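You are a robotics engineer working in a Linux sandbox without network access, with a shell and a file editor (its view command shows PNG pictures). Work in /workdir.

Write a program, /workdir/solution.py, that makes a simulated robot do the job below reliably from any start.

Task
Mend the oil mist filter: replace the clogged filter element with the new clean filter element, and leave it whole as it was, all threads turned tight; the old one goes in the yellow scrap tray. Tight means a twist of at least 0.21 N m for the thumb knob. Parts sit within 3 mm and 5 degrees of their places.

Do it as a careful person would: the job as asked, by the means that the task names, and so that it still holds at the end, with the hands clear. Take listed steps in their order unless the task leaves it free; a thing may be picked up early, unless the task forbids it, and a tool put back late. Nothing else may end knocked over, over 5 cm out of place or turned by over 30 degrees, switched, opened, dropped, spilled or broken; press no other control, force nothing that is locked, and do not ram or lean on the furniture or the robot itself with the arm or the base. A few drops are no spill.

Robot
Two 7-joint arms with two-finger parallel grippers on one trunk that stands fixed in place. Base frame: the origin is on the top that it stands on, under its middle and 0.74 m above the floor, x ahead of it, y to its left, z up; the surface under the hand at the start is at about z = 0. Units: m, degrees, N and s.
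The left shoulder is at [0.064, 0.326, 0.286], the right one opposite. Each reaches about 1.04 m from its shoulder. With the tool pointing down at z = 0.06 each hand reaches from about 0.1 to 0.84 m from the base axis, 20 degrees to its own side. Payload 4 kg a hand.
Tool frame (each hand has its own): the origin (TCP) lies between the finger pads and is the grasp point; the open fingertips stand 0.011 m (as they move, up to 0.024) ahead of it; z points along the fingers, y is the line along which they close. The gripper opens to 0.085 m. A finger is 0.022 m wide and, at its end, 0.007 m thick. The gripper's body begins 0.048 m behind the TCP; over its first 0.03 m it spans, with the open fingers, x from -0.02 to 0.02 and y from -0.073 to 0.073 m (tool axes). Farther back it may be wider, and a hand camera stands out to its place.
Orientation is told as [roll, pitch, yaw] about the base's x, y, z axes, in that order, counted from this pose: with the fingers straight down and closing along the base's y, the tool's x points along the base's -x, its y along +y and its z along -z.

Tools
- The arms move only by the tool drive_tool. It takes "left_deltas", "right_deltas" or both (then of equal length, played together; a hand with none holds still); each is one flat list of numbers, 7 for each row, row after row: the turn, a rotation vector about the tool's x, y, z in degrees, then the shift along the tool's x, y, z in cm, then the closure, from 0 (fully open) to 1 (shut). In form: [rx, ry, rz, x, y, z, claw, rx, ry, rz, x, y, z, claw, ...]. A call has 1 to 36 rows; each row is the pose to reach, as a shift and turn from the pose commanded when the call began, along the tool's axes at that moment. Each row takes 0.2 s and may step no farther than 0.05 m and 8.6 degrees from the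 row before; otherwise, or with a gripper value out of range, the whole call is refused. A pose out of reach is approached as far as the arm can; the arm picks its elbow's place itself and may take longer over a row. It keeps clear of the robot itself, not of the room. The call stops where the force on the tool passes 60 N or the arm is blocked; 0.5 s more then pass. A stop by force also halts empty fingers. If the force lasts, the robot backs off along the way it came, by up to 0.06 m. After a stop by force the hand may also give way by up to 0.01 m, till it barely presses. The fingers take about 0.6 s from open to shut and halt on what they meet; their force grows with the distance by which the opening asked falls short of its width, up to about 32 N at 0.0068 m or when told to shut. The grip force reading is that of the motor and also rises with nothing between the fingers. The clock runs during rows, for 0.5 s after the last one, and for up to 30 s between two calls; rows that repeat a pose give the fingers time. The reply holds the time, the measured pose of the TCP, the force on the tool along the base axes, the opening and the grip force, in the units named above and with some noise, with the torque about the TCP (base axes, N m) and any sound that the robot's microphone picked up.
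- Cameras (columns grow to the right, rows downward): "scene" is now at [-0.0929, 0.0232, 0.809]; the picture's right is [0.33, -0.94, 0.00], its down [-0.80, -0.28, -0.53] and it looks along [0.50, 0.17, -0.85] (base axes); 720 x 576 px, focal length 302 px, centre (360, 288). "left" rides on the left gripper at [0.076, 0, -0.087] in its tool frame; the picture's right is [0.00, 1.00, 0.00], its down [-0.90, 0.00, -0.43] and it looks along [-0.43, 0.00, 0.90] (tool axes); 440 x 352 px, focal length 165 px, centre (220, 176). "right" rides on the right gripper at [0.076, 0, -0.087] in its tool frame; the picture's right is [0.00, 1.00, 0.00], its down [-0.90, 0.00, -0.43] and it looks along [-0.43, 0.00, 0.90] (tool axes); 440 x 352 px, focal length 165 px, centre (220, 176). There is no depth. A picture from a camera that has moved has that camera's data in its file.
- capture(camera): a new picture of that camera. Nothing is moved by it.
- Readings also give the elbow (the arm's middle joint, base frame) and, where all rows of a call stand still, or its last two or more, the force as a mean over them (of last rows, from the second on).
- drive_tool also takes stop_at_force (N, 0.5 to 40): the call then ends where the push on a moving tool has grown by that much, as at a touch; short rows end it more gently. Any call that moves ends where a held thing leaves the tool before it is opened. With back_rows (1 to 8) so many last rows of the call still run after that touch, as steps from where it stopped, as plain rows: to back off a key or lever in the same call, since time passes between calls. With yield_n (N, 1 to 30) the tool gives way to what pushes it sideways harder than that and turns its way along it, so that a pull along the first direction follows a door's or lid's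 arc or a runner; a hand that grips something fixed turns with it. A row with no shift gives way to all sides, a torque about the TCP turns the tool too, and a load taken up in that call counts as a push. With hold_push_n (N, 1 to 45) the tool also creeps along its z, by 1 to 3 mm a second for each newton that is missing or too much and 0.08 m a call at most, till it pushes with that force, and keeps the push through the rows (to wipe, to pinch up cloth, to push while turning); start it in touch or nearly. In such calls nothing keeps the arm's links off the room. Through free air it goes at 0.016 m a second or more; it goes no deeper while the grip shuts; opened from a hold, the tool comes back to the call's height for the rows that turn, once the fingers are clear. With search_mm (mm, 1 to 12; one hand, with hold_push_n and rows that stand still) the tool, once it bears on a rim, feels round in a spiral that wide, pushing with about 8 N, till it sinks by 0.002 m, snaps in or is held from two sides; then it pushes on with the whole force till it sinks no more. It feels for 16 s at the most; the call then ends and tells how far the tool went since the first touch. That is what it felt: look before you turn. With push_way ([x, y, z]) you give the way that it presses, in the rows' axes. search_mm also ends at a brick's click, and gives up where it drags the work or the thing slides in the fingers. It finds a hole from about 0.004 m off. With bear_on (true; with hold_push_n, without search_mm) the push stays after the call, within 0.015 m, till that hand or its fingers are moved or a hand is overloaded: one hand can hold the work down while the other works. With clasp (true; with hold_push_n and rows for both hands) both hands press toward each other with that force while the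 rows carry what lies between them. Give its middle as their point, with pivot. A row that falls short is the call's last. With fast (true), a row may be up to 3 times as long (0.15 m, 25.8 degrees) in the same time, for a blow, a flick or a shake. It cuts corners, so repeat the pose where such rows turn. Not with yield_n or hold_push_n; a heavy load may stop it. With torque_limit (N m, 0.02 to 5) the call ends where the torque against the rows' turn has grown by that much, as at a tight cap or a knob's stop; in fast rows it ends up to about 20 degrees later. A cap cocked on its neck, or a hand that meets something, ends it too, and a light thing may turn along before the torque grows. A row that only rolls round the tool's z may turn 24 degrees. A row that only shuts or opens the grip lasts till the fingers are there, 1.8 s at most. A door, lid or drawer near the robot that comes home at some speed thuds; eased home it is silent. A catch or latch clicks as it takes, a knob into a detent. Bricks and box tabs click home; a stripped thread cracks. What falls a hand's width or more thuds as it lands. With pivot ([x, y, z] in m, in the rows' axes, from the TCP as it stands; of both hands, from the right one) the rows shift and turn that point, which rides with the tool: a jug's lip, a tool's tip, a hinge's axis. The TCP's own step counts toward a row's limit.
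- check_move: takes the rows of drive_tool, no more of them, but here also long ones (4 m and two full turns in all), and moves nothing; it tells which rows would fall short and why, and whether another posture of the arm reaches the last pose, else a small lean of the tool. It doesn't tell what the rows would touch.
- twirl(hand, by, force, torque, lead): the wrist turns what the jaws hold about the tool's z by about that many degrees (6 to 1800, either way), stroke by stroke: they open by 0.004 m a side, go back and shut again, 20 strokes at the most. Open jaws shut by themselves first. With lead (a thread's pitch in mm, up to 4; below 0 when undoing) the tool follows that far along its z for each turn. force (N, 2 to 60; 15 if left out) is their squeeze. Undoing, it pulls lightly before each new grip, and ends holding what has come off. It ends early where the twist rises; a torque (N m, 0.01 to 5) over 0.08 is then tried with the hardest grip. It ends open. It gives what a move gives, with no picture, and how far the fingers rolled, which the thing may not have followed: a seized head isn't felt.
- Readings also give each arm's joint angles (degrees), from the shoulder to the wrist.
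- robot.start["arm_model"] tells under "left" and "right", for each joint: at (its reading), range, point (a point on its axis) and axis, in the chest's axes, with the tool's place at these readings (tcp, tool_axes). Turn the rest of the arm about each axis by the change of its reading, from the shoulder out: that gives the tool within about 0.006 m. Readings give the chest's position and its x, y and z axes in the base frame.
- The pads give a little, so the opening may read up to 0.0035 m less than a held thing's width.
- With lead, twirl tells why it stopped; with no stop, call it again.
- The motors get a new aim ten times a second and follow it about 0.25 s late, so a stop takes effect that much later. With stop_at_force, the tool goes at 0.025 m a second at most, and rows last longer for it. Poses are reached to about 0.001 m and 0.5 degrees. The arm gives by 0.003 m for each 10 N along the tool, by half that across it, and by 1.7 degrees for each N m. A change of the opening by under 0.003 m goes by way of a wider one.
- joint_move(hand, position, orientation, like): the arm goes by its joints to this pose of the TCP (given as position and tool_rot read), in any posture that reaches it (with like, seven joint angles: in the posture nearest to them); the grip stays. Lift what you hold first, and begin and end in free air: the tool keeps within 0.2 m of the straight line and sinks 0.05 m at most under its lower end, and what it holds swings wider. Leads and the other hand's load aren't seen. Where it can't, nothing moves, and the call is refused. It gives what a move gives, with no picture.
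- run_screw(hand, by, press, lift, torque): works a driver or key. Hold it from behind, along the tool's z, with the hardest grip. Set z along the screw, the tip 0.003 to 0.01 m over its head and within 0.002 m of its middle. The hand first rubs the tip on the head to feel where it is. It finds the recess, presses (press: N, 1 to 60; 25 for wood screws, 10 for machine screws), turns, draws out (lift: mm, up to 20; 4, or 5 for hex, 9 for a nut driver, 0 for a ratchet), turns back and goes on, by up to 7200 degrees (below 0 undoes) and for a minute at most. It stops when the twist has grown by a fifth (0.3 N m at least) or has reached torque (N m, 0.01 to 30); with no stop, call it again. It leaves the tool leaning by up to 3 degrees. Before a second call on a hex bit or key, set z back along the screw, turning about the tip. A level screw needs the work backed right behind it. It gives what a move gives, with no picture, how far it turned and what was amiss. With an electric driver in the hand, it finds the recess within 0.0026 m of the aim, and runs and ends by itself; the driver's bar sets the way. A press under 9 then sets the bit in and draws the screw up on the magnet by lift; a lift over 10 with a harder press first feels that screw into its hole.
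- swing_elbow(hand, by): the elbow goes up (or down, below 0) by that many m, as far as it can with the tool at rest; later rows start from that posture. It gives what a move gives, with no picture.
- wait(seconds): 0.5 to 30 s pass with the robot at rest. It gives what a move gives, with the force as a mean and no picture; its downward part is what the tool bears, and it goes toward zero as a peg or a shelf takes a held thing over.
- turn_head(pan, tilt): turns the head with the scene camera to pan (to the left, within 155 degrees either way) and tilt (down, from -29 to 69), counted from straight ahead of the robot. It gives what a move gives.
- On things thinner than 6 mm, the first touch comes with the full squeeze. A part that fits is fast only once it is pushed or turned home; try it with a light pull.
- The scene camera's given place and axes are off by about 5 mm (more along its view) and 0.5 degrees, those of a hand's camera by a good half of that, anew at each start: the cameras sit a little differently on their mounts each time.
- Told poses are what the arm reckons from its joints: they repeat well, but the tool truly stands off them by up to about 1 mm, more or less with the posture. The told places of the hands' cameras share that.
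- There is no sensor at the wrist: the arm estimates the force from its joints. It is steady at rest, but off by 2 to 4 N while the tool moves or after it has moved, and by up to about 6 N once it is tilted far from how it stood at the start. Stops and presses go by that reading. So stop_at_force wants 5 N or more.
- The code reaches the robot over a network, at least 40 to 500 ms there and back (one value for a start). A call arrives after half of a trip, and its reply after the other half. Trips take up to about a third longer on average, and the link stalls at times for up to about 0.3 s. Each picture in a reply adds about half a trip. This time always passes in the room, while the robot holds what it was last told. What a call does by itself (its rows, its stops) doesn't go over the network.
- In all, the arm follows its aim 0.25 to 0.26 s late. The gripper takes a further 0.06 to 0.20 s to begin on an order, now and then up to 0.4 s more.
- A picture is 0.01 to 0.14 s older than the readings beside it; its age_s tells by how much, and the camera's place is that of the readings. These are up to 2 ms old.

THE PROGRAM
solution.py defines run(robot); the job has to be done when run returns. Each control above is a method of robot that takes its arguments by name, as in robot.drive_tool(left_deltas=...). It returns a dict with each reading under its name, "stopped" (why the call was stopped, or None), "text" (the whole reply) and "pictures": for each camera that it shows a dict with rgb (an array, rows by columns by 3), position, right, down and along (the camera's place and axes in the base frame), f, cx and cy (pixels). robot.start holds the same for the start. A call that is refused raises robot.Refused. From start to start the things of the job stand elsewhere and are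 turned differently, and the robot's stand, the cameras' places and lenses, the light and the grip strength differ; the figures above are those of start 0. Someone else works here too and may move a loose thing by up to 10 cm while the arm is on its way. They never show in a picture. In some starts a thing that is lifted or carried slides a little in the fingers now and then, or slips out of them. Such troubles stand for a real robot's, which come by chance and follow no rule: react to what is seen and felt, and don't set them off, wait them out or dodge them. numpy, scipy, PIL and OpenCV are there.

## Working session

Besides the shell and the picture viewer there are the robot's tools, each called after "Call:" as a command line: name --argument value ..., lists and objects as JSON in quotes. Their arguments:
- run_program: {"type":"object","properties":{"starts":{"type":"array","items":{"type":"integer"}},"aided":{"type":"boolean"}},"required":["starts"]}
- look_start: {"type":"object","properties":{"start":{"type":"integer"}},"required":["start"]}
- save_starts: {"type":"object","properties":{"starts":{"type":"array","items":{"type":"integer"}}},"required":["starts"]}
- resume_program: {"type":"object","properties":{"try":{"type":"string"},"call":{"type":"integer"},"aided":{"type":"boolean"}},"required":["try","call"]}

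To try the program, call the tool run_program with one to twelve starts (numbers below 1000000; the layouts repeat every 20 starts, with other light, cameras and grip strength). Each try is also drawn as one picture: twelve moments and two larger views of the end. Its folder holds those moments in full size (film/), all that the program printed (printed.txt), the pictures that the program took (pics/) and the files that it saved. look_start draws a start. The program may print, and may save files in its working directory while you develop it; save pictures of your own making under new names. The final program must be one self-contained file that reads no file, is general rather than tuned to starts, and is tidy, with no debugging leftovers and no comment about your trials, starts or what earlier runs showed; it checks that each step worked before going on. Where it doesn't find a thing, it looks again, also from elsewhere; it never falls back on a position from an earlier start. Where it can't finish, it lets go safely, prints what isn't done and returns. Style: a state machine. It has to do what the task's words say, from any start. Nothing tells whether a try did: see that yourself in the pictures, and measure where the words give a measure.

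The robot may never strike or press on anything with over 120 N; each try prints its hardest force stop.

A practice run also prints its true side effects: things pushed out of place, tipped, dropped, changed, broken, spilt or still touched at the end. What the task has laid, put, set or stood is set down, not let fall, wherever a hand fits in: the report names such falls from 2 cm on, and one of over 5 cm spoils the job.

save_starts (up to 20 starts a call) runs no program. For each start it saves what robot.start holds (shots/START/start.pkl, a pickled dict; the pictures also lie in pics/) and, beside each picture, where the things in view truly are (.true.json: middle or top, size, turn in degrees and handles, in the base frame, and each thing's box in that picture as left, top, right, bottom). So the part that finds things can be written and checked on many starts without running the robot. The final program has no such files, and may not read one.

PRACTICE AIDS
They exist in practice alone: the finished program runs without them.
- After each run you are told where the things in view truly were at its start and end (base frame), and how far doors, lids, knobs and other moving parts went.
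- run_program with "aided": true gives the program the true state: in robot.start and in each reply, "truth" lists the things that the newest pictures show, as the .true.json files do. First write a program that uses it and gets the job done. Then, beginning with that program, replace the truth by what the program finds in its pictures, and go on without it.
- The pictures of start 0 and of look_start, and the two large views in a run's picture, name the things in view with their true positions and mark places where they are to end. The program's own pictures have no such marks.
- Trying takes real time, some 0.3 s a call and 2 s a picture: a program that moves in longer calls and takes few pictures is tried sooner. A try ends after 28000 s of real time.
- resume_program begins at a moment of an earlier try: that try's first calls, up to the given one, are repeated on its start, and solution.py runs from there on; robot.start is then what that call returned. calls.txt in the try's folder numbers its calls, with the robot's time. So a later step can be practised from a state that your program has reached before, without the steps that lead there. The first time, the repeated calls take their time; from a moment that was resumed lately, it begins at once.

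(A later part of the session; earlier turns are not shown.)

```bash
cd /workdir && ls && ls dev old && wc -l src/*.py && awk 'length>100' src/*.py
```

```text
__pycache__
dev
old
pics
runs
shots
solution.py
src
start0
v
dev:
base.py
e1.py
e2.py
e3.py
e4.py
e5.py
e6.py
e7.py
ed1.py
f.sh
faults.py
lg.sh
m1.py
mk.sh
mock.py
mont.py
ov.py
p1.py
pic.py
plan016.py
rec.py
see0.py
stats.py
t1.py
t10.py
t11.py
t12.py
t13.py
t14.py
t15.py
t16.py
t17.py
t18.py
t19.py
t2.py
t20.py
t21.py
t22.py
t23.py
t24.py
t25.py
t26.py
t27.py
t28.py
t29.py
t3.py
t30.py
t31.py
t32.py
t33.py
t4.py
t5.py
t6.py
t7.py
t8.py
t9.py
wrap.py

old:
sol015.py
sol027.py
src010
src012
src014
src024
src027
  380 src/a_see.py
  258 src/b_arm.py
 1063 src/c_job.py
 1701 total
```

```bash
cd /workdir && cat src/a_see.py
```

```text
"""Replace the element of the oil mist filter.

The filter is a stack of round parts on a threaded rod. They are taken off one by one and set on
the table, the clogged element goes in the scrap tray, and the stack is built up again around the
clean element. Lengths are in metres, angles in degrees, places in the robot's base frame.
"""
from collections import Counter
from enum import Enum, auto

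import cv2
import numpy as np
from scipy.optimize import least_squares
from scipy.spatial import ConvexHull, cKDTree
from scipy.spatial.transform import Rotation

# ---------------------------------------------------------------------------------- geometry

UP = np.array([0.0, 0.0, 1.0])
FINGERS_DOWN = np.diag([1.0, -1.0, -1.0])


def ramp(value, zero, one):
    return np.clip((value - zero) / (one - zero), 0, 1)


def unit(vectors):
    return vectors / np.maximum(np.linalg.norm(vectors, axis=-1, keepdims=True), 1e-9)


def bearing(vector):
    return np.degrees(np.arctan2(vector[1], vector[0]))


def apart(a, b):
    """Distance as seen from above."""
    return np.linalg.norm((a - b)[..., :2], axis=-1)


def at_height(point, z):
    return np.array([point[0], point[1], z])


def turn(axes, angles):
    return Rotation.from_euler(axes, angles, degrees=True).as_matrix()


def from_rotvec(vector):
    return Rotation.from_rotvec(vector, degrees=True).as_matrix()


def to_rotvec(matrix):
    return Rotation.from_matrix(matrix).as_rotvec(degrees=True)


def tipped(axis):
    """The smallest rotation that takes the vertical to this axis."""
    angle = np.degrees(np.arctan2(np.hypot(axis[0], axis[1]), axis[2]))
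    return turn("zyz", [-bearing(axis), angle, bearing(axis)])


def pointing(z_axis, x_side):
    """The rotation with this z axis whose x axis is towards that side."""
    y_axis = unit(np.cross(z_axis, x_side))
    return np.c_[np.cross(y_axis, z_axis), y_axis, z_axis]


def on_end(rotation):
    return abs(rotation[2, 2]) > 0.7


def grid(xs, ys, zs):
    return np.stack(np.meshgrid(xs, ys, zs, indexing="ij"), -1).reshape(-1, 3).astype(float)


def span(low, high, step=0.008):
    return np.linspace(low, high, int(np.ceil(abs(high - low) / step - 1e-6)) + 1)


def lathe(*profile):
    """Points on a round body about the z axis, from its (height, diameter) pairs."""
    heights, diameters = np.array(profile).T
    zs = np.union1d(heights, span(heights[0], heights[-1]))[:, None]
    radii = np.interp(zs, heights, diameters) / 2
    angles = np.linspace(0, 2 * np.pi, 24, endpoint=False)
    rings = np.broadcast_arrays(radii * np.cos(angles), radii * np.sin(angles), zs)
    return np.stack(rings, -1).reshape(-1, 3)


def tube(start, end, diameter):
    length = np.linalg.norm(np.subtract(end, start))
    return lathe((0, diameter), (length, diameter)) @ tipped(np.subtract(end, start)).T + start


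# ------------------------------------------------------------------------------------ things

PLATE_TOP = 0.016
FOOT_RADIUS = 0.033
ROD_TOP = 0.145
TRAY_FLOOR = 0.004


class Thing:
    """A convex body of known shape and colour, and where it was last seen."""

    def __init__(self, name, colour, cloud):
        self.name, self.colour, self.cloud = name, colour, cloud
        self.corners = cloud[ConvexHull(cloud).vertices]
        self.centre, self.rotation = None, np.eye(3)

    def points(self):
        return self.cloud @ self.rotation.T + self.centre

    def looks(self, rotation):
        """The colour and the corners of the patch by which it is known in this attitude."""
        return self.colour, self.corners


class Part(Thing):
    """A round part of the filter; seat is the height of its middle in the whole filter."""

    def __init__(self, name, colour, *profile, ledge=None):
        self.ledge = ledge    # between these radii it has a step on its underside only
        self.height = profile[-1][0] - profile[0][0]
        self.seat = profile[0][0] + self.height / 2
        self.diameter = max(diameter for _, diameter in profile)
        self.handled = False  # it has been lifted
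        self.resting = False  # it was last set down, not dropped
        self.strayed = False  # it has had to be looked for, so it may be either way up
        self.upturned = False
        super().__init__(name, colour, lathe(*profile) - self.seat * UP)


class CloggedElement(Part):
    """Its caps have the colour of the table, so it is known by its dark bore or by its pleats."""

    def looks(self, rotation):
        if on_end(rotation):
            return "black", lathe((np.sign(rotation[2, 2]) * self.height / 2, 0.019))
        pleats = lathe((-0.023, 0.038), (0.023, 0.038))
        return self.colour, pleats[(pleats @ rotation[2] > -0.008) & (abs(pleats[:, 2]) > 0.02)]


def make_parts():
    """The clean element, then the filter's parts from the bottom up."""
    return (
        Part("clean filter element", "pale", (0.046, 0.042), (0.102, 0.042)),
        CloggedElement("clogged filter element", "brown", (0.046, 0.042), (0.102, 0.042)),
        Part("seal disc", "red", (0.102, 0.043), (0.1065, 0.044), (0.111, 0.043)),
        Part("filter housing", "blue", (0.040, 0.058), (0.114, 0.058), (0.116, 0.054),
             ledge=(0.023, 0.0285)),
        Part("charcoal disc", "dark", (0.116, 0.049), (0.131, 0.050), (0.132, 0.049)),
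        Part("vent hood", "light", (0.126, 0.044), (0.135, 0.058), (0.137, 0.0545),
             ledge=(0.021, 0.0285)),
        Part("thumb knob", "dark", (0.137, 0.018), (0.1437, 0.031), (0.156, 0.031),
             ledge=(0.0055, 0.0125)),
    )


def make_furniture():
    """The plate of the filter's stand, the scrap tray and the leaflet."""
    plate = grid(span(-0.065, 0.065), span(-0.065, 0.065), [0, PLATE_TOP])
    rim = np.concatenate([grid(span(-0.068, 0.068), [-0.055, 0.055], [0.003, 0.03]),
                          grid([-0.075, 0.075], span(-0.048, 0.048), [0.003, 0.03])])
    sheet = grid([-0.096, -0.092], span(-0.212, 0.212, 0.015), span(0, 0.265, 0.015))
    sheet[:, 0] += 0.58 * sheet[:, 2]
    return (Thing("filter stand", "grey", plate), Thing("scrap tray", "yellow", rim),
            Thing("leaflet", "grey", sheet))


# ------------------------------------------------------------------------------------ seeing

def disc(width):
    return cv2.getStructuringElement(cv2.MORPH_ELLIPSE, (width, width))


class View:
    """One picture with its camera, a map for each colour, and a mask of what is hidden."""

    def __init__(self, picture, mount, robot):
        self.robot = robot
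        self.told_position = np.array(picture["position"], float)
        self.told_axes = np.array([picture[key] for key in ("right", "down", "along")], float)
        self.focal = picture["f"]
        self.middle = np.array([picture["cx"], picture["cy"]]) - 0.5
        self.correct(mount)
        self.rgb = cv2.GaussianBlur(np.asarray(picture["rgb"]).astype(np.float32), (0, 0), 0.7)
        self.log = np.log(self.rgb + 6)
        self.on_wood = self.colour_maps()
        self.hide([])

    def colour_maps(self):
        """Colours are judged against the wooden top, which cancels exposure and colour cast."""
        red, green, blue = self.log.transpose(2, 0, 1)
        features = np.stack([red - green, green - blue, green])
        wood = (abs(features[0] - 0.23) < 0.12) & (abs(features[1] - 0.37) < 0.15) & (green > 3.8)
        usual = np.median(features[:, wood], axis=1) if wood.any() else [0.23, 0.37, 4.8]
        redder, yellower, lighter = features - np.float32(usual)[:, None, None]
        cooler = -1.35 * redder - 2.2 * yellower
        blueness = ramp(cooler, 1.25, 1.7)
        grey = ramp(cooler, 0.25, 0.6) - blueness
        redness = ramp(redder - 0.3 * yellower, 0.2, 0.4)
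        rusty = cv2.GaussianBlur(redder - 0.4 * yellower, (0, 0), 1.5)
        return {
            "grey": grey,
            "pale": grey * ramp(lighter, -1.3, -0.7),
            "light": grey * ramp(lighter, -0.55, -0.25),
            "dark": grey * ramp(lighter, 0.25, -0.1),
            "blue": blueness,
            "red": redness,
            "yellow": ramp(yellower - 1.5 * abs(redder), 0.08, 0.25) * ramp(lighter, -1.4, -1.0),
            "brown": ramp(rusty, 0.015, 0.045) * (1 - cv2.dilate(redness, disc(7))),
            "black": ramp(cooler, 0.8, 0.4) * ramp(lighter, -0.5, -1.0),
        }

    def correct(self, mount):
        """Apply the camera's shift and turn on its mount."""
        self.position = self.told_position + mount[:3] @ self.told_axes
        self.axes = from_rotvec(mount[3:]) @ self.told_axes

    def depth(self, points):
        return (points - self.position) @ self.axes[2]

    def project(self, points):
        local = (points - self.position) @ self.axes.T
        return self.middle + self.focal * local[..., :2] / np.maximum(local[..., 2:], 0.01)

    def covered(self, clouds):
        """The pixels that these convex bodies cover."""
        mask = np.zeros(self.rgb.shape[:2], np.uint8)
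        for cloud in clouds:
            ahead = cloud[self.depth(cloud) > 0.02]
            if len(ahead) > 2:
                cv2.fillConvexPoly(mask, cv2.convexHull(np.int32(np.round(self.project(ahead)))), 1)
        return mask > 0

    def hide(self, clouds, plates=()):
        """Leave out the robot and these bodies; on grey plates, count only what stands out."""
        hidden, plate = self.covered(self.robot + clouds), self.covered(plates)
        self.seen, self.maps = np.float32(~hidden), dict(self.on_wood)
        bare = plate & ~hidden & (self.maps["grey"] > 0.5)
        if bare.any():
            shade = cv2.morphologyEx(self.log[..., 1], cv2.MORPH_OPEN, disc(11))
            shade -= np.median(shade[bare])
            darker, lighter = np.maximum(-4 * shade, 0), ramp(shade, 0.1, 0.35)
            for colour, degree in (("dark", darker), ("pale", lighter), ("light", lighter)):
                self.maps[colour] = np.where(plate, self.maps["grey"] * degree, self.maps[colour])
        return self


def sample(image, pixels):
    table = pixels.reshape(len(pixels), -1, 2).astype(np.float32)
    values = [cv2.remap(image, table[k:k + 30000], None, cv2.INTER_LINEAR)
              for k in range(0, len(table), 30000)]
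    return np.concatenate(values).reshape(pixels.shape[:-1] + image.shape[2:])


def outline(pixels, count, sides):
    """Evenly spaced points round each set of pixels, their normals, and how they are mixed."""
    angles = np.linspace(0, 2 * np.pi, sides, endpoint=False)
    first = np.argmax(np.c_[np.cos(angles), np.sin(angles)] @ pixels.transpose(0, 2, 1), axis=2)
    second = np.roll(first, -1, axis=1)
    each = np.arange(len(pixels))[:, None]
    chords = pixels[each, second] - pixels[each, first]
    lengths = np.linalg.norm(chords, axis=2)
    ends = np.cumsum(lengths, axis=1)
    along = ends[:, -1:] * (np.arange(count) + 0.5) / count
    side = each, np.minimum((ends[:, None, :] < along[:, :, None]).sum(2), sides - 1)
    share = (1 - (ends[side] - along) / np.maximum(lengths[side], 1e-9))[..., None]
    points = pixels[each, first[side]] + share * chords[side]
    return points, unit(chords[side][..., ::-1] * [1, -1]), (first[side], second[side], share)


def border(view, colour, inner, outer):
    """How clearly a patch of this colour ends between pairs of pixels, and which are in sight."""
    inside, outside = sample(view.maps[colour], inner), sample(view.maps[colour], outer)
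    contrast = ramp(np.abs(sample(view.log, inner) - sample(view.log, outer)).max(-1), 0.15, 0.5)
    seen = sample(view.seen, inner) * sample(view.seen, outer)
    return np.clip(inside - outside, 0.6 * np.minimum(inside, 1) * contrast, 1) * seen, seen


def match(views, thing, centres, rotation, slack):
    """Scores from 0 to 1 for the thing's outline being at each of these centres."""
    colour, corners = thing.looks(rotation)
    total = in_view = 0
    for view in views:
        points, normals, _ = outline(view.project(centres[:, None] + corners @ rotation.T), 28, 16)
        margin = np.clip(view.focal * slack / view.depth(centres), 1.8, 12)[:, None, None] * normals
        edge, seen = border(view, colour, points - margin, points + margin)
        filled = sample(view.maps[colour], 0.6 * points + 0.4 * points.mean(1, keepdims=True))
        total += edge.mean(1) * (0.4 + 0.6 * filled.clip(0, 1).mean(1))
        in_view += seen.mean(1)
    return total / np.maximum(in_view, 0.3 + 0.4 * len(views))


def search(views, thing, centres, rotations, slack, shortlist=1500):
    """The best (score, centre, rotation), trying the centres where the colour stands out most."""
    colour, corners = thing.looks(rotations[0])
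    middles = centres + rotations[0] @ corners.mean(0)
    promise = 0
    for view in views:
        depth = max(np.median(view.depth(centres)), 0.1)
        size = max(int(view.focal * np.ptp(corners[:, 0]) / depth), 3)
        patches = view.maps[colour] * view.seen
        near, wide = (cv2.blur(patches, (width, width)) for width in (size, 3 * size))
        promise += sample(near - 0.8 * wide, view.project(middles))
    centres = centres[np.argsort(-promise)[:shortlist]]
    best = (-1.0, None, None)
    for rotation in rotations:
        scores = match(views, thing, centres, rotation, slack)
        if scores.max() > best[0]:
            best = scores.max(), centres[scores.argmax()], rotation
    return best


def edges_near(view, colour, corners, reach):
    """Find a body's true outline within reach pixels; gives the misfit of moved corners."""
    points, normals, mixing = outline(view.project(corners)[None], 120, 64)
    first, second, share = (item[0] for item in mixing)
    steps = np.arange(-reach, reach + 0.01, 0.25)

    def across(shift):
        return points[0][:, None] + (steps + shift)[:, None] * normals[0][:, None]

    edge, _ = border(view, colour, across(-2), across(2))
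    slope = np.linalg.norm(sample(view.rgb, across(0.6)) - sample(view.rgb, across(-0.6)), axis=-1)
    best = np.argmax(edge ** 2 * np.sqrt(slope) * np.exp(-0.5 * (steps / reach) ** 2), axis=1)
    peak = (abs(steps - steps[best, None]) <= 1.5) * slope ** 3 + 1e-9
    targets = points[0] + (peak @ steps / peak.sum(1))[:, None] * normals[0]
    weights = edge[np.arange(len(best)), best] ** 2

    def misfit(moved):
        pixels = view.project(moved)
        drawn = pixels[first] * (1 - share) + pixels[second] * share
        errors = ((drawn - targets) * normals[0]).sum(1)
        return weights * np.sign(errors) * np.sqrt(np.log1p((4 * errors / reach) ** 2))

    return misfit


def fit(model, spreads):
    """The changes, about as large as spreads, that lay a model's outlines on the pictures.

    model(changes) lists (view, colour, corners) for each outline.
    """
    spreads = np.array(spreads, float)
    scaled = np.zeros(len(spreads))
    for reach in (8, 4, 2.5, 2):
        misfits = [edges_near(*entry, reach) for entry in model(scaled * spreads)]

        def residuals(trial):
            entries = zip(misfits, model(trial * spreads))
            return np.concatenate([misfit(entry[2]) for misfit, entry in entries] + [2 * trial])

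        scaled = least_squares(residuals, scaled, max_nfev=12).x
    return scaled * spreads


def refine(views, thing, centre, rotation, rise=0.0, tilt=0.0, spin=0.0):
    """A finer (score, centre, rotation); rise, tilt and spin tell how unsure these are."""
    colour, corners = thing.looks(rotation)

    def pose(changes):
        return centre + changes[:3], from_rotvec(changes[3:]) @ rotation

    def model(changes):
        place, attitude = pose(changes)
        return [(view, colour, corners @ attitude.T + place) for view in views]

    place, attitude = pose(fit(model, [0.01, 0.01, rise, tilt, tilt, spin]))
    return match(views, thing, place[None], attitude, 0.002)[0], place, attitude


def shows_underside(view, part):
    """Whether the far side of the part's upper face brightens outward, as over a ledge."""
    angles = np.radians(bearing(part.centre - view.position) + np.arange(-90, 91, 10))
    outward = np.c_[np.cos(angles), np.sin(angles), 0 * angles]
    spokes = outward[:, None] * span(*part.ledge, 0.0005)[:, None]
    face = (spokes + part.height / 2 * UP) @ tipped(part.rotation[:, 2]).T + part.centre
    blue = sample(view.log, view.project(face))[..., 2]
    return np.median((blue - np.minimum.accumulate(blue, axis=1)).max(axis=1)) > 0.11
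```

```bash
cd /workdir && cat src/b_arm.py
```

```text
# -------------------------------------------------------------------------------------- arms

UPPER_ARM, FOREARM, HAND = 0.4208, 0.3143, 0.3095
WIDE_OPEN = 0.085
CAMERA = np.array([0.076, 0.0, -0.087])
TURN_STEP = 7.0
TOUCH = 5.0
ARRIVED = 0.0025


class Mishap(Exception):
    """A move did not go as meant; the job can go on after a new look."""


class Stuck(Exception):
    """The job cannot be finished."""


def facing(heading):
    """The tool's rotation with the fingers down and the camera on this side."""
    return turn("z", heading) @ FINGERS_DOWN


def in_steps(whole, count):
    return np.linspace(0, whole, int(np.ceil(count)) + 1)[1:]


def finger_reach(opening):
    """How far the fingertips stand ahead of the TCP at this opening."""
    return 0.011 + 0.93 * (np.sqrt(0.05715 ** 2 - (opening / 2 - 0.0049) ** 2) - 0.043)


def hand_boxes(narrow, wide):
    """Half of a hand that works between two openings, as x, y, z ranges in the tool's axes."""
    tips, inner, outer = finger_reach(narrow), narrow / 2, wide / 2
    return np.array([
        [(-0.011, 0.011), (inner, outer + 0.008), (tips - 0.016, tips)],
        [(-0.012, 0.012), (inner, outer + 0.018), (tips - 0.040, tips - 0.016)],
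        [(-0.020, 0.020), (inner, outer + 0.032), (-0.048, tips - 0.040)],
        [(-0.020, 0.020), (0.0, 0.073), (-0.078, -0.048)],
        [(-0.045, 0.045), (0.0, 0.050), (-0.350, -0.078)],
        [(0.045, 0.100), (0.0, 0.035), (-0.190, -0.075)],
    ])


def gaps(boxes, position, rotation, obstacles):
    """The distance from each box of the hand to the nearest obstacle point."""
    near = obstacles[apart(obstacles, position - 0.1 * rotation[:, 2]) < 0.2]
    local = (near - position) @ rotation
    local[:, 1] = abs(local[:, 1])
    outside = np.maximum(np.maximum(boxes[:, None, :, 0] - local, local - boxes[:, None, :, 1]), 0)
    return np.linalg.norm(outside, axis=2).min(axis=1, initial=1.0)


def open_hand_room(position, rotation, obstacles):
    return gaps(hand_boxes(WIDE_OPEN, WIDE_OPEN), position, rotation, obstacles).min()


def above(points, z):
    return points[points[:, 2] > z]


class Link:
    """The robot, with its newest readings."""

    def __init__(self, robot):
        self.robot, self.readings = robot, dict(robot.start)

    def call(self, control, **arguments):
        try:
            reply = getattr(self.robot, control)(**arguments)
        except self.robot.Refused as refusal:
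            raise Mishap(f"{control} was refused: {refusal}") from refusal
        self.readings.update(reply)
        return reply


class Arm:
    """One arm with its gripper and camera."""

    def __init__(self, link, side, rest_azimuth):
        self.link, self.side = link, side
        self.mirror = 1 if side == "right" else -1
        foot = link.readings["arm_model"][side]["point"][0]
        self.shoulder = at_height(foot, 0) + link.readings["chest position"]
        self.rest = self.station(rest_azimuth, 0.32, 0.25), facing(rest_azimuth)
        self.mount, self.calibrated = np.zeros(6), False
        self.opening = WIDE_OPEN

    def reading(self, name):
        return np.array(self.link.readings[f"{self.side}_{name}"], float)

    @property
    def position(self):
        return self.reading("position")

    @property
    def rotation(self):
        return turn("xyz", self.reading("tool_rot")) @ turn("z", 180) @ FINGERS_DOWN

    def azimuth(self, point):
        return bearing(point - self.shoulder)

    def station(self, azimuth, radius, z):
        return at_height(self.shoulder + turn("z", azimuth) @ [radius, 0, 0], z)

    def polar(self, position, rotation):
        """A pose as azimuth, radius and height about the shoulder, then twist and lean."""
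        azimuth, radius = self.azimuth(position), apart(position, self.shoulder)
        local = turn("z", -azimuth) @ rotation
        lean = tipped(-local[:, 2])
        twist = bearing(lean.T @ local[:, 0])
        return np.array([azimuth, radius, position[2], twist, *to_rotvec(lean)])

    def from_polar(self, azimuth, radius, z, twist, *lean):
        rotation = turn("z", azimuth) @ from_rotvec(lean) @ facing(twist)
        return self.station(azimuth, radius, z), rotation

    def twist(self, position, rotation):
        """How far the hand's camera side is turned from pointing away from the shoulder."""
        return self.polar(position, rotation)[3]

    def posture(self, position, rotation):
        """The joint angles for a pose with the elbow up, or None if it is out of reach."""
        wrist = position - HAND * rotation[:, 2] - self.shoulder
        stretch = np.linalg.norm(wrist)
        if not 0.25 < stretch < 0.728:
            return None
        at_elbow = (UPPER_ARM ** 2 + FOREARM ** 2 - stretch ** 2) / (2 * UPPER_ARM * FOREARM)
        at_shoulder = (UPPER_ARM ** 2 + stretch ** 2 - FOREARM ** 2) / (2 * UPPER_ARM * stretch)
        bend = 180 - np.degrees(np.arccos(at_elbow))
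        pitch = np.degrees(np.arccos(wrist[2] / stretch) - np.arccos(at_shoulder))
        hand = turn("yz", [pitch + bend, bearing(wrist)]).T @ rotation @ turn("z", 180)
        swivel, flex = bearing(hand[:, 2]), np.degrees(np.arccos(np.clip(hand[2, 2], -1, 1)))
        roll = bearing(turn("yz", [flex, swivel]).T @ hand[:, 0])
        if flex > 114 or max(abs(swivel), abs(roll), abs(bearing(wrist))) > 165:
            return None
        angles = np.array([bearing(wrist), pitch, 0, bend, -swivel, flex, -roll])
        angles[::2] *= self.mirror
        return angles

    def column(self):
        socket = grid([-0.051], span(-0.03, 0.03), span(0.01, 0.08))
        body = lathe((0, 0.1), (0.16, 0.1), (0.26, 0.13), (0.34, 0.12))
        return np.concatenate([body, socket]) + at_height(self.shoulder, 0)

    def resting_room(self):
        """Points round the room that the arm takes up while it rests."""
        hand, elbow = self.rest[0], self.shoulder + UPPER_ARM * UP
        return [tube(self.shoulder, elbow, 0.14), tube(elbow, hand + HAND * UP, 0.14),
                tube(hand - 0.04 * UP, hand + HAND * UP, 0.2)]

    def links(self):
        elbow, wrist = self.reading("elbow"), self.position - HAND * self.rotation[:, 2]
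        return [tube(self.shoulder, elbow, 0.12), tube(elbow, wrist, 0.11)]

    def hand(self):
        """The corners of the hand's boxes, with a margin, from the fingertips back."""
        width = float(self.reading("grip_width"))
        return [(grid(*box) * [1, side, 1]) @ self.rotation.T + self.position
                for box in hand_boxes(width, width) + [-0.003, 0.003] for side in (1, -1)]

    def drive(self, steps, **options):
        """Play rows of turn and shift in the tool's axes; gives why it stopped, if it did."""
        closure = np.clip(1 - self.opening / WIDE_OPEN, 0, 1)
        rows = np.concatenate([[*step[:3], *100 * step[3:], closure] for step in steps])
        reply = self.link.call("drive_tool", **{f"{self.side}_deltas": rows.tolist()}, **options)
        if "left the tool" in (reply["stopped"] or ""):
            raise Mishap("a part left the fingers")
        return reply["stopped"]

    def step_to(self, position, rotation):
        shift = (position - self.position) @ self.rotation
        return np.r_[to_rotvec(self.rotation.T @ rotation), shift]

    def move(self, position, rotation=None, step=0.01, guard=None, within=ARRIVED):
        """Go straight to a pose. With a guard force, stop at a touch and tell if there was one."""
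        rotation = self.rotation if rotation is None else rotation
        options = {} if guard is None else {"stop_at_force": guard}
        for _ in range(2):
            whole = self.step_to(position, rotation)
            count = max(np.linalg.norm(whole[:3]) / TURN_STEP, np.linalg.norm(whole[3:]) / step)
            stopped = self.drive(in_steps(whole, np.clip(count, 1, 36)), **options)
            if stopped and guard is not None:
                return True
            if stopped:
                raise Mishap(f"the {self.side} arm was stopped: {stopped}")
            if np.linalg.norm(position - self.position) < within:
                return False
        raise Mishap(f"the {self.side} arm fell short of its aim")

    def feel_down(self, position, rotation, beyond, step):
        """Sink to a touch that is due in this pose; an early one may be noise, so it is retried."""
        for _ in range(4):
            before = self.position[2]
            touched = self.move(position - beyond * UP, rotation, step=step, guard=TOUCH)
            if not position[2] + 0.002 < self.position[2] < before - 0.001:
                break
        return touched

    def route(self, position, rotation, radius):
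        """Close poses that lead there on an arc round the shoulder, no wider than this radius."""
        ends = [self.polar(self.position, self.rotation), self.polar(position, rotation)]
        stops = np.repeat(ends, 2, axis=0)
        stops[1:3, 1] = np.minimum(stops[1:3, 1], radius)
        poses = []
        for here, there in zip(stops, stops[1:]):
            change = there - here
            length = np.linalg.norm([np.radians(change[0]) * max(here[1], there[1]), *change[1:3]])
            angle = np.linalg.norm([abs(change[0]) + abs(change[3]), *change[4:]])
            count = max(length / 0.03, angle / TURN_STEP)
            poses += [self.from_polar(*here + step) for step in in_steps(change, count)]
        return poses

    def follow(self, poses):
        """Go through close poses, a few at a time, keeping the elbow up; tells if it got there."""
        self.raise_elbow()
        for first in range(0, len(poses), 12):
            stretch = poses[first:first + 12]
            stopped = self.drive([self.step_to(*pose) for pose in stretch])
            if stopped:
                raise Mishap(f"the {self.side} arm was stopped: {stopped}")
            self.raise_elbow()
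            if np.linalg.norm(stretch[-1][0] - self.position) > 0.015:
                return False
        if poses and np.linalg.norm(poses[-1][0] - self.position) > ARRIVED:
            self.move(*poses[-1])
        return True

    def raise_elbow(self, swivel=35):
        if abs(self.reading("joint angles")[2]) > swivel:
            self.link.call("swing_elbow", hand=self.side, by=0.3)

    def roll(self, angle, advance=0.0, **options):
        """Roll about the tool's z, going so far along it; more slowly with the fingers shut."""
        count = max(2, abs(angle) / (20 if self.opening else 12))
        return self.drive(in_steps(np.r_[angle * UP, advance * UP], count), **options)

    def grip(self, opening):
        self.opening = min(opening, WIDE_OPEN)
        self.drive([np.zeros(6)])

    def swing(self, position, rotation):
        """Go to a pose by the joints, ending with the elbow up."""
        posture = self.posture(position, rotation)
        if posture is None:
            raise Mishap(f"a pose is out of the {self.side} arm's reach")
        told = rotation @ FINGERS_DOWN @ turn("z", 180)
        yaw = bearing(told[:, 0])
        unturned = turn("z", -yaw) @ told
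        roll, pitch = bearing(unturned[1, 1:] * [1, -1]), bearing(unturned[::2, 0] * [1, -1])
        reply = self.link.call("joint_move", hand=self.side, position=position.tolist(),
                               orientation=[float(roll), float(pitch), float(yaw)],
                               like=posture.tolist())
        if reply["stopped"]:
            raise Mishap(f"the {self.side} arm was stopped: {reply['stopped']}")
```

```bash
cd /workdir && sed -n 1,540p src/c_job.py
```

```text
# ------------------------------------------------------------------------------------- bench

CLEAR_HEIGHT = 0.168
WORK_AREA = np.array([[-0.3, -0.7], [0.9, 1.1]])  # near right and far left corner
MOUNT_DOUBT = np.array([0.002, 0.002, 0.004, 0.2, 0.2, 0.2])  # a hand camera's shift and turn
FAINT_SCORE, FAIR_SCORE, GOOD_SCORE, PLAIN_SCORE = 0.22, 0.3, 0.42, 0.6
PERCH_DOUBT = 0.15  # a part seen on top of another may be no more than that one's outline


def is_upright(part):
    return part.rotation[2, 2] > 0.995


def is_level(rotation):
    """Whether a part in this attitude stands or lies square on a level top."""
    return not 0.001 < abs(rotation[2, 2]) < 0.9999


def is_perched(thing):
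    return thing.points()[:, 2].min() > PLATE_TOP + 0.008


def half_height(part, rotation, way=UP):
    """How far a part reaches from its middle, upward or another way."""
    along = np.minimum(abs(way @ rotation[:, 2]), 1)
    return (part.height * along + part.diameter * np.sqrt(1 - along ** 2)) / 2


def in_sight(view):
    """The middle and the radius of the stretch of bench that a camera shows well."""
    return view.position, 1.1 * view.position[2]


class Bench:
    """What is known of the things on the table, kept up to date from pictures."""

    def __init__(self, link, arms):
        self.link, self.arms = link, arms
        self.parts = make_parts()
        self.stand, self.tray, self.leaflet = make_furniture()
        self.stack = list(self.parts[1:])
        self.head_post = [lathe((0, 0.12), (0.04, 0.12)), tube([0, 0, 0.1], [-0.15, 0, 0.75], 0.07),
                          grid(span(-0.06, 0.07), [-0.035, 0, 0.035], span(0, 0.17, 0.02))]
        self.head_mount = np.zeros(6)
        self.corners, self.clutter = WORK_AREA, None

    def around(self, centre, radius, step, heights):
        """A grid of places over the table, within a square about this centre."""
        limits = self.corners + [[0.012], [-0.012]]
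        xs, ys = np.clip([centre[:2] - radius, centre[:2] + radius], *limits).T
        return grid(span(*xs, step), span(*ys, step), heights)

    def known(self, things, but=None):
        return [thing for thing in things if thing is not but and thing.centre is not None]

    def loose_parts(self):
        return [part for part in self.known(self.parts) if part not in self.stack]

    def stand_middle(self):
        """The stand's foot ring and rod."""
        if self.stand.centre is None:
            return []
        return [lathe((PLATE_TOP, 0.07), (0.044, 0.07)) + self.stand.centre,
                lathe((0.044, 0.007), (ROD_TOP, 0.007)) + self.stand.centre]

    def obstacles(self, arm, but):
        """Points on everything that this arm's hand has to keep off."""
        other, = (each for each in self.arms if each is not arm)
        things = self.known([*self.parts, self.stand, self.tray, self.leaflet], but)
        xs, ys, zs = (span(*ends, 0.02) for ends in (*self.corners.T, (0, 0.6)))
        walls = [grid(xs, ys[:1], zs), grid(xs[-1:], ys, zs)]
        robot = self.head_post + [arm.column(), other.column()] + other.resting_room()
        clouds = [thing.points() for thing in things] + self.stand_middle()
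        return np.concatenate(clouds + walls + robot)

    def capture(self, arm=None):
        """A new view from a hand's camera or, with no arm, from the head's."""
        camera = arm.side if arm else "scene"
        picture = self.link.call("capture", camera=camera)["pictures"][camera]
        robot = list(self.head_post)
        for each in self.arms:
            robot.append(each.column())
            robot += each.hand()[:8] if each is arm else each.links() + each.hand()
        return View(picture, arm.mount if arm else self.head_mount, robot)

    def masked(self, views, thing, perched=False):
        """The views without the robot and, unless the thing sits on them, the other things."""
        clouds, plates = [], []
        if not perched:
            others = self.known([*self.parts, self.leaflet], thing)
            clouds = [other.points() for other in others] + self.stand_middle()
        if not perched and isinstance(thing, Part):
            side = grid([-0.069, 0.069], [0.061, 0.069], [0, PLATE_TOP]) @ self.stand.rotation.T
            clouds += [side @ turn("z", yaw) + self.stand.centre for yaw in range(0, 360, 90)]
            margin = grid([-0.01, 0.01], [-0.01, 0.01], [0])
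            clouds += [np.concatenate(sheet.points() + margin[:, None])
                       for sheet in self.known([self.leaflet])]
            plates = [self.stand.points()]
        return [view.hide(clouds, plates) for view in views]

    def note(self, thing, centre, rotation):
        thing.centre, thing.rotation = centre, rotation
        if thing is self.stand:
            for part in self.stack:
                part.centre, part.rotation = at_height(centre, part.seat), np.eye(3)

    def likeness(self, view, thing, slack=0.003):
        """The score for a thing being just where it is thought to be."""
        views = self.masked([view], thing, is_perched(thing))
        return match(views, thing, thing.centre[None], thing.rotation, slack)[0]

    def find_flat(self, view, thing, middle, radius):
        """The (score, centre, rotation) of the stand, the tray or the leaflet."""
        yaws = {self.stand: (0, 90, 9), self.tray: (0, 180, 9), self.leaflet: (-32, 33, 4)}
        rotations = [turn("z", yaw) for yaw in range(*yaws[thing])]
        views, centres = self.masked([view], thing), self.around(middle, radius, 0.01, [0])
        rough, centre, rotation = search(views, thing, centres, rotations, 0.01, shortlist=None)
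        fine, centre, rotation = refine(views, thing, centre, rotation, spin=8)
        return rough if thing is self.leaflet else fine, centre, rotation

    def find_again(self, view, thing, radius):
        """The (score, centre, rotation) of a thing that may have been slid along the table."""
        if not isinstance(thing, Part):
            return self.find_flat(view, thing, thing.centre, radius)
        views = self.masked([view], thing, is_perched(thing))
        centres = self.around(thing.centre, radius, 0.004, [thing.centre[2]])
        _, centre, rotation = search(views, thing, centres, [thing.rotation], 0.004)
        return refine(views, thing, centre, rotation)

    def find_anyhow(self, views, part, middle, radius, ruled_out=()):
        """The (score, centre, rotation) of a part that may stand, lean, lie or sit on something."""
        attitudes = [turn("yz", [tilt, yaw]) for tilt, yaws in (
            (0, [0]), (22, range(0, 360, 60)), (60, range(0, 360, 30)), (90, range(0, 180, 15)))
            for yaw in yaws]

        def rough(centres, rotation, perched):
            for place in ruled_out:
                centres = centres[apart(centres, place) > 0.03]
            if not len(centres):
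                return []
            score, centre, _ = search(views, part, centres, [rotation], 0.004)
            return [(score - PERCH_DOUBT * perched, centre, rotation, perched)]

        def fine(centre, rotation, perched):
            score, *pose = refine(self.masked(views, part, perched), part, centre, rotation,
                                  rise=0.005, tilt=0 if is_level(rotation) else 12, spin=12)
            return score - PERCH_DOUBT * perched, *pose

        def merit(find):
            score, _, rotation = find[:3]
            on_its_face = on_end(rotation) and part.height < part.diameter
            return score + 0.08 * is_level(rotation) + 0.12 * on_its_face

        finds = []
        self.masked(views, part)
        feet = self.around(middle, radius, 0.005, span(0, PLATE_TOP))
        feet = feet[self.can_bear(feet)]
        for attitude in attitudes if len(views) > 1 else filter(is_level, attitudes):
            free = feet[apart(self.off_foot(part, feet, attitude), feet) < 0.003]
            finds += rough(free + half_height(part, attitude) * UP, attitude, False)
        if part.handled:
            self.masked(views, part, perched=True)
            for attitude in attitudes[:7]:
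                finds += rough(self.perches(part), attitude, True)
        return max((fine(*find[1:]) for find in sorted(finds, key=merit)[-5:]), key=merit)

    def can_bear(self, feet):
        """Where a part's lowest point may be: on the plate, the table or something flat apart."""
        past, z = self.past_plate(feet), feet[:, 2]
        return (past < 0) & (z == PLATE_TOP) | (past > -0.005) & (z == 0) | (past > 0.04)

    def perches(self, part):
        """Places for a part's middle on the filter and on the loose parts."""
        lowest = max([part.seat] + [other.seat + part.height / 2 for other in self.stack
                                    if self.parts.index(other) > self.parts.index(part)])
        heights = span(lowest, max(lowest, ROD_TOP + part.height / 2), 0.005)
        return np.concatenate([self.around(self.stand.centre, 0.025, 0.005, heights)] + [
            self.around(other.centre, 0.02, 0.005, [other.points()[:, 2].max() + part.height / 2])
            for other in self.loose_parts() if other.colour != part.colour])

    def refresh(self, view, but=None):
        """Follow the things that are plainly no longer where they were; tells if there were any."""
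        moved = False
        for thing in self.known([self.stand, self.tray, *self.loose_parts()], but):
            still_there = self.likeness(view, thing, 0.012) > 0.5
            if still_there or sample(view.seen, view.project(thing.points())).mean() < 0.6:
                continue
            score, centre, rotation = self.find_again(view, thing, 0.12)
            if score > PLAIN_SCORE and apart(centre, thing.centre) > 0.03 * view.depth(centre):
                self.note(thing, centre, rotation)
                moved = True
        return moved

    def sight_stand(self, view):
        """Measure the stand from close above; tells how far it has moved."""
        score, centre, rotation = self.find_again(view, self.stand, 0.12)
        if score < GOOD_SCORE:
            raise Mishap("the filter stand is not under the hand")
        shift = apart(centre, self.stand.centre)
        if shift > 0.0008:
            self.note(self.stand, centre, rotation)
        return shift

    def align(self, views, doubt):
        """Correct one camera's views to show the measured stand where it is; gives its mount."""
        stand = self.stand
        corners = stand.corners @ stand.rotation.T + stand.centre

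        def model(mount):
            for view in views:
                view.correct(mount)
            return [(view, stand.colour, corners) for view in views]

        self.masked(views, stand)
        mount = fit(model, doubt)
        model(mount)
        in_view = max(self.likeness(view, stand) for view in views) > FAIR_SCORE
        if not in_view or np.any(abs(mount) > 4 * doubt):
            mount = np.zeros(6)
            model(mount)
        return mount

    def map_table(self, view):
        """Find the table's corners, and note where it is not seen to be bare wood."""
        relief = cv2.morphologyEx(view.log[..., 1], cv2.MORPH_GRADIENT, np.ones((3, 3), np.uint8))
        coloured = sum(view.maps[colour] for colour in ("grey", "blue", "red", "yellow"))
        xs, ys = (span(*ends, 0.003) for ends in WORK_AREA.T)
        places = grid(xs, ys, [0]).reshape(len(xs), len(ys), 3)
        bare = sample(np.float32((coloured < 0.5) & (relief < 0.22)), view.project(places)) > 0.5
        broad = cv2.morphologyEx(np.uint8(bare), cv2.MORPH_OPEN, np.ones((31, 31), np.uint8)) > 0
        if broad.any():
            self.corners = np.percentile(places[broad, :2], [0.5, 99.5], axis=0)
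        on_table = np.all(places[..., :2] == np.clip(places[..., :2], *self.corners), axis=2)
        self.clutter = places[on_table & ~bare]

    def free_spots(self, part, worker):
        """Places on the table for a part: roomy ones near the filter come first."""
        spots = self.around(worker.shoulder, 0.64, 0.01, [0])
        reach = apart(spots, worker.shoulder)
        inside = (self.arms[0].shoulder[1] < spots[:, 1]) & (spots[:, 1] < self.corners[1, 1] - 0.1)
        spots = spots[(0.29 < reach) & (reach < 0.64) & (spots[:, 0] > 0.13) & inside]
        obstacles = self.obstacles(worker, part)
        low = np.concatenate([self.clutter, obstacles[obstacles[:, 2] < 0.1]])
        tall = obstacles[(0.1 <= obstacles[:, 2]) & (obstacles[:, 2] < 0.2)]
        room = np.minimum(cKDTree(low[:, :2]).query(spots[:, :2])[0] - part.diameter / 2,
                          cKDTree(tall[:, :2]).query(spots[:, :2])[0] - 0.08)
        order = np.argsort(apart(spots, self.stand.centre) - 15 * np.minimum(room, 0.05))
        return spots[order[room[order] > 0.012]]

    def tray_spots(self, arm):
        """Places on the tray's floor that this arm reaches, from the middle outward."""
        spots = grid(span(-0.04, 0.04, 0.02), [-0.018, 0, 0.018], [TRAY_FLOOR])
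        spots = spots[np.argsort(apart(spots, UP))] @ self.tray.rotation.T + self.tray.centre
        return [spot for spot in spots if 0.245 < apart(spot, arm.shoulder) < 0.68]

    def past_plate(self, points):
        """How far these points are outside the edge of the stand's plate."""
        local = (points - self.stand.centre) @ self.stand.rotation
        return abs(local[..., :2]).max(axis=-1) - self.stand.corners[:, 0].max()

    def off_foot(self, part, centres, rotation):
        """The nearest centres at which a level part does not cut into the stand's foot ring."""
        outward = unit((centres - self.stand.centre) * [1, 1, 0])
        least = FOOT_RADIUS + half_height(part, rotation, outward)
        overlap = np.maximum(least - apart(centres, self.stand.centre), 0) * is_level(rotation)
        return centres + overlap[..., None] * outward

    def settle(self, part):
        """Bring a level part's measured place onto the top on which it rests."""
        if is_level(part.rotation) and not is_perched(part):
            feet = grid(*part.centre[:2], [0, PLATE_TOP])
            tops = np.array([TRAY_FLOOR] if self.in_tray(part) else feet[self.can_bear(feet), 2])
            heights = tops + half_height(part, part.rotation)
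            height = heights[np.argmin(abs(heights - part.centre[2]))]
            part.centre = at_height(self.off_foot(part, part.centre, part.rotation), height)

    def over_stand(self, part):
        return apart(part.centre, self.stand.centre) < 0.03 and part.centre[2] > 0.05

    def in_tray(self, part):
        local = (part.centre - self.tray.centre) @ self.tray.rotation
        return np.all(abs(local) < [0.058, 0.04, 0.04])

    def out_of_the_way(self, part):
        others = self.known([*self.parts, self.tray], part)
        return (apart(part.centre, self.stand.centre) > 0.1
                and all(apart(part.centre, other.centre) > 0.065 for other in others))


# --------------------------------------------------------------------------------------- job

THREAD_PITCH = 0.001
THREAD_START = 0.143
TIGHT_TORQUE = 0.45  # well over the 0.21 N m asked for, as the torque is only estimated
GRIP_SLACK = 0.018
VISITS_PER_STEP = 16
VIEW_SHIFTS = (0, 0), (-0.09, 0.07), (-0.09, -0.07), (0, -0.08), (0, 0.08), (-0.15, 0), (0.07, 0)
FIRST_LOOKS = 3  # views that are to be had with both arms at rest
LOOKOUTS = {     # further places to look from, as azimuth and radius about the shoulder
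    "right": ((45, 0.35), (65, 0.45), (65, 0.62), (45, 0.52), (10, 0.55), (10, 0.25)),
    "left": ((-55, 0.3), (-10, 0.26), (40, 0.26), (80, 0.26), (40, 0.5)),
}


class Goal(Enum):
    TABLE = "stand the {} on the table"
    TRAY = "put the {} in the scrap tray"
    ROD = "fit the {} on the filter"


class State(Enum):
    SURVEY = auto()
    CALIBRATE = auto()
    REMAP = auto()
    NEXT_STEP = auto()
    APPROACH = auto()
    SEARCH = auto()
    STUDY = auto()
    GRASP = auto()
    UNSCREW = auto()
    LIFT = auto()
    TURN_UP = auto()
    SET_DOWN = auto()
    MOUNT = auto()
    TIGHTEN = auto()
    CHECK_SEAT = auto()
    RECOVER = auto()
    GIVE_UP = auto()
    FINISH = auto()
    DONE = auto()


class Job:
    """The state machine: each state is the method of its name and gives the next state."""

    def __init__(self, robot):
        self.link = Link(robot)
        self.arms = Arm(self.link, "right", 16), Arm(self.link, "left", 59)
        self.bench = Bench(self.link, self.arms)
        self.clean, self.clogged, *covers = self.bench.parts
        self.knob = covers[-1]
        take_down = [(part, Goal.TABLE) for part in (self.clean, *reversed(covers))]
        build_up = [(part, Goal.ROD) for part in (self.clean, *covers)]
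        scrap = [(self.clogged, Goal.TRAY)]
        self.steps = take_down + scrap + build_up + scrap  # the last one is a check
        self.worker = self.arm = self.arms[0]  # the arm for the filter, and the one now at work
        self.hold = None                       # the held part's pose in the tool's axes
        self.begin_step()

    def begin_step(self):
        self.part, self.goal = self.steps[0]
        self.aim = None                        # the pose in which the part is to be grasped
        self.width = self.part.diameter        # how wide the part is between the fingers
        self.least_score = GOOD_SCORE          # what a find of the part has to reach
        self.ruled_out, self.misses = [], []   # where it was not seen, and where it was missed
        self.faint_finds, self.failed_grasps, self.failed_spots = [], [], []
        self.visits = Counter()

    def run(self):
        state = State.SURVEY
        while state is not State.DONE:
            name = state.name.lower()
            self.visits[state] += 1
            try:
                if self.visits[state] > VISITS_PER_STEP:
                    raise Stuck("this was tried too often")
                state = getattr(self, name)()
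            except Mishap as mishap:
                print(f"In {name}: {mishap}")
                if state not in (State.SURVEY, State.FINISH):
                    state = State.RECOVER
            except Stuck as reason:
                print(f"In {name}: {reason}")
                state = State.GIVE_UP

    # ------------------------------------------------------------------------------ states

    def survey(self):
        """Clear the view and find the table, the leaflet, the filter and the tray."""
        for arm in self.arms:
            arm.move(arm.station(arm.azimuth(arm.position), 0.28, 0.26), step=0.03)
            arm.swing(*arm.rest)
        bench = self.bench
        for count, view in enumerate(self.lookouts(), 1):
            if bench.clutter is None:
                bench.map_table(view)
            for thing in (bench.leaflet, bench.stand, bench.tray):
                if thing.centre is None:
                    score, centre, rotation = bench.find_flat(view, thing, *in_sight(view))
                    if score > GOOD_SCORE:
                        bench.note(thing, centre, rotation)
            wanted = [bench.stand, bench.tray] + [bench.leaflet] * (count < FIRST_LOOKS)
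            if bench.known(wanted) == wanted:
                return State.CALIBRATE
        raise Stuck("the filter or the scrap tray was not found")

    def calibrate(self):
        """Look at the filter from several sides, for its axis and the camera's true mount."""
        bench, stand = self.bench, self.bench.stand
        arm = self.worker = self.choose_worker()
        self.travel(arm, *self.over_rod(0.2))
        views = [bench.capture(arm)]
        if bench.sight_stand(views[0]) > 0.03:
            return State.CALIBRATE
        arm.move(*self.over_rod(0.182), step=0.02)
        low, high = self.sweep()
        for angle in (0, high, low - high):
            arm.roll(-angle)
            views.append(bench.capture(arm))
        things = [stand] + [part for part in bench.stack if part is self.knob]

        def model(changes):
            outlines = []
            for view in views:
                view.correct(changes[3:])
                for thing in things:
                    turned = thing.corners @ (turn("z", changes[2]) @ thing.rotation).T
                    outlines.append((view, thing.colour, turned + thing.centre + [*changes[:2], 0]))
            return outlines

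        bench.masked(views, stand, perched=True)
        changes = fit(model, [0.01, 0.01, 5] + [0.003] * 3 + [0.3] * 3)
        model(changes)
        bench.note(stand, stand.centre + [*changes[:2], 0], turn("z", changes[2]) @ stand.rotation)
        if min(bench.likeness(view, stand) for view in views) < GOOD_SCORE:
            return State.CALIBRATE
        arm.mount, arm.calibrated = changes[3:], True
        return State.REMAP if self.part.centre is None else State.APPROACH

    def remap(self):
        """Set the head's camera right by the measured stand, and map the table anew with it."""
        bench, view = self.bench, next(self.lookouts())
        bench.head_mount = bench.align([view], 2.5 * MOUNT_DOUBT)
        bench.map_table(view)
        for thing in bench.known([bench.leaflet, bench.tray]):
            score, centre, rotation = bench.find_again(view, thing, 0.12)
            if score > GOOD_SCORE:
                bench.note(thing, centre, rotation)
        return State.SEARCH

    def next_step(self):
        self.steps.pop(0)
        if not self.steps:
            return State.FINISH
        self.begin_step()
        return State.APPROACH

    def approach(self):
        """Come down over the part in two stages, making sure at each that it is still there."""
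        bench, part = self.bench, self.part
        self.worker = self.choose_worker()
        if not self.worker.calibrated:
            return State.CALIBRATE
        plan = self.plan_grasp()
        if plan is None:
            self.misses.append(part.centre)
            return State.NEXT_STEP if self.is_scrapped() else State.STUDY
        arm, position, rotation, self.width = plan
        self.aim = position, rotation
        reach = position - part.centre
        self.travel(arm, position, rotation)
        for close in (False, True):
            if close and arm.move(part.centre + reach + 0.045 * UP, rotation, step=0.015,
                                  guard=10 if part.strayed else None):
                raise Mishap(f"the hand met something over the {part.name}")
            view = bench.capture(arm)
            if not close and bench.refresh(view, but=part):
                return State.APPROACH
            if part in bench.stack:
                if bench.sight_stand(view) > 0.01:
                    return State.APPROACH
                break
            if is_level(part.rotation) and not is_perched(part):
                score, centre, _ = bench.find_again(view, part, 0.12)
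                if score < FAIR_SCORE and self.visits[State.STUDY] < 2:
                    return State.STUDY
                if score > FAIR_SCORE:
                    shift, part.centre = apart(centre, part.centre), centre
                    if shift > 0.012:
                        return State.STUDY if self.visits[State.STUDY] % 3 < 2 else State.SEARCH
            if close and part.strayed and part.ledge:
                part.upturned = on_end(part.rotation) and shows_underside(view, part)
            if self.goal_is_met(handy=arm is self.worker and rotation[2, 2] < -0.995):
                return State.NEXT_STEP
        self.aim = part.centre + reach, rotation
        return State.UNSCREW if part is self.knob and self.is_centred() else State.GRASP

    def search(self):
        """Look for the part from one place after another; at last, take up the best faint find."""
        bench, part = self.bench, self.part
        finds, ruled_out = [], self.ruled_out + self.phantoms()
        for view in self.lookouts() if len(self.ruled_out) < 5 else ():
            bench.refresh(view, but=part)
            finds.append(bench.find_anyhow([view], part, *in_sight(view), ruled_out))
            score, centre, rotation = max(finds, key=lambda find: find[0])
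            if score > (PLAIN_SCORE if len(finds) < FIRST_LOOKS else GOOD_SCORE):
                bench.note(part, centre, rotation)
                return State.STUDY
        if self.least_score == FAINT_SCORE or not self.faint_finds + finds:
            raise Stuck(f"the {part.name} was not found")
        bench.note(part, *max(self.faint_finds + finds, key=lambda find: find[0])[1:])
        self.least_score, self.ruled_out, self.misses = FAINT_SCORE, [], []
        return State.STUDY

    def study(self):
        """Tell from three close views just where the part is and how it lies."""
        bench, part, middle = self.bench, self.part, self.part.centre
        self.ruled_out.append(middle)
        arm, stations = self.viewpoints(middle)
        views = []
        for position, rotation in stations:
            self.travel(arm, position, rotation)
            views.append(bench.capture(arm))
        if not views:
            return State.SEARCH
        if not arm.mount.any():
            arm.mount = bench.align(views, MOUNT_DOUBT)
        score, centre, rotation = bench.find_anyhow(views, part, middle, 0.13, self.phantoms())
        if score < self.least_score:
            self.faint_finds.append((score + 0.05 * len(views), centre, rotation))
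            return State.SEARCH
        self.ruled_out, part.strayed = [], True
        axis = rotation[:, 2] * np.sign(rotation[2, 2] or 1)
        bench.note(part, centre, tipped(axis if axis[2] < 0.985 else UP))
        bench.settle(part)
        if apart(centre, middle) > 0.07:
            self.misses.append(middle)
            if not is_level(part.rotation):
                return State.STUDY
        seated = part is not self.knob and self.is_centred() and abs(centre[2] - part.seat) < 0.003
        if self.goal is Goal.ROD and seated and not self.visits[State.CHECK_SEAT]:
            return State.CHECK_SEAT
        return State.APPROACH

    def grasp(self):
        arm, (position, rotation) = self.arm, self.aim
        self.misses.append(self.part.centre)
        self.close_on_part(position, rotation)
```

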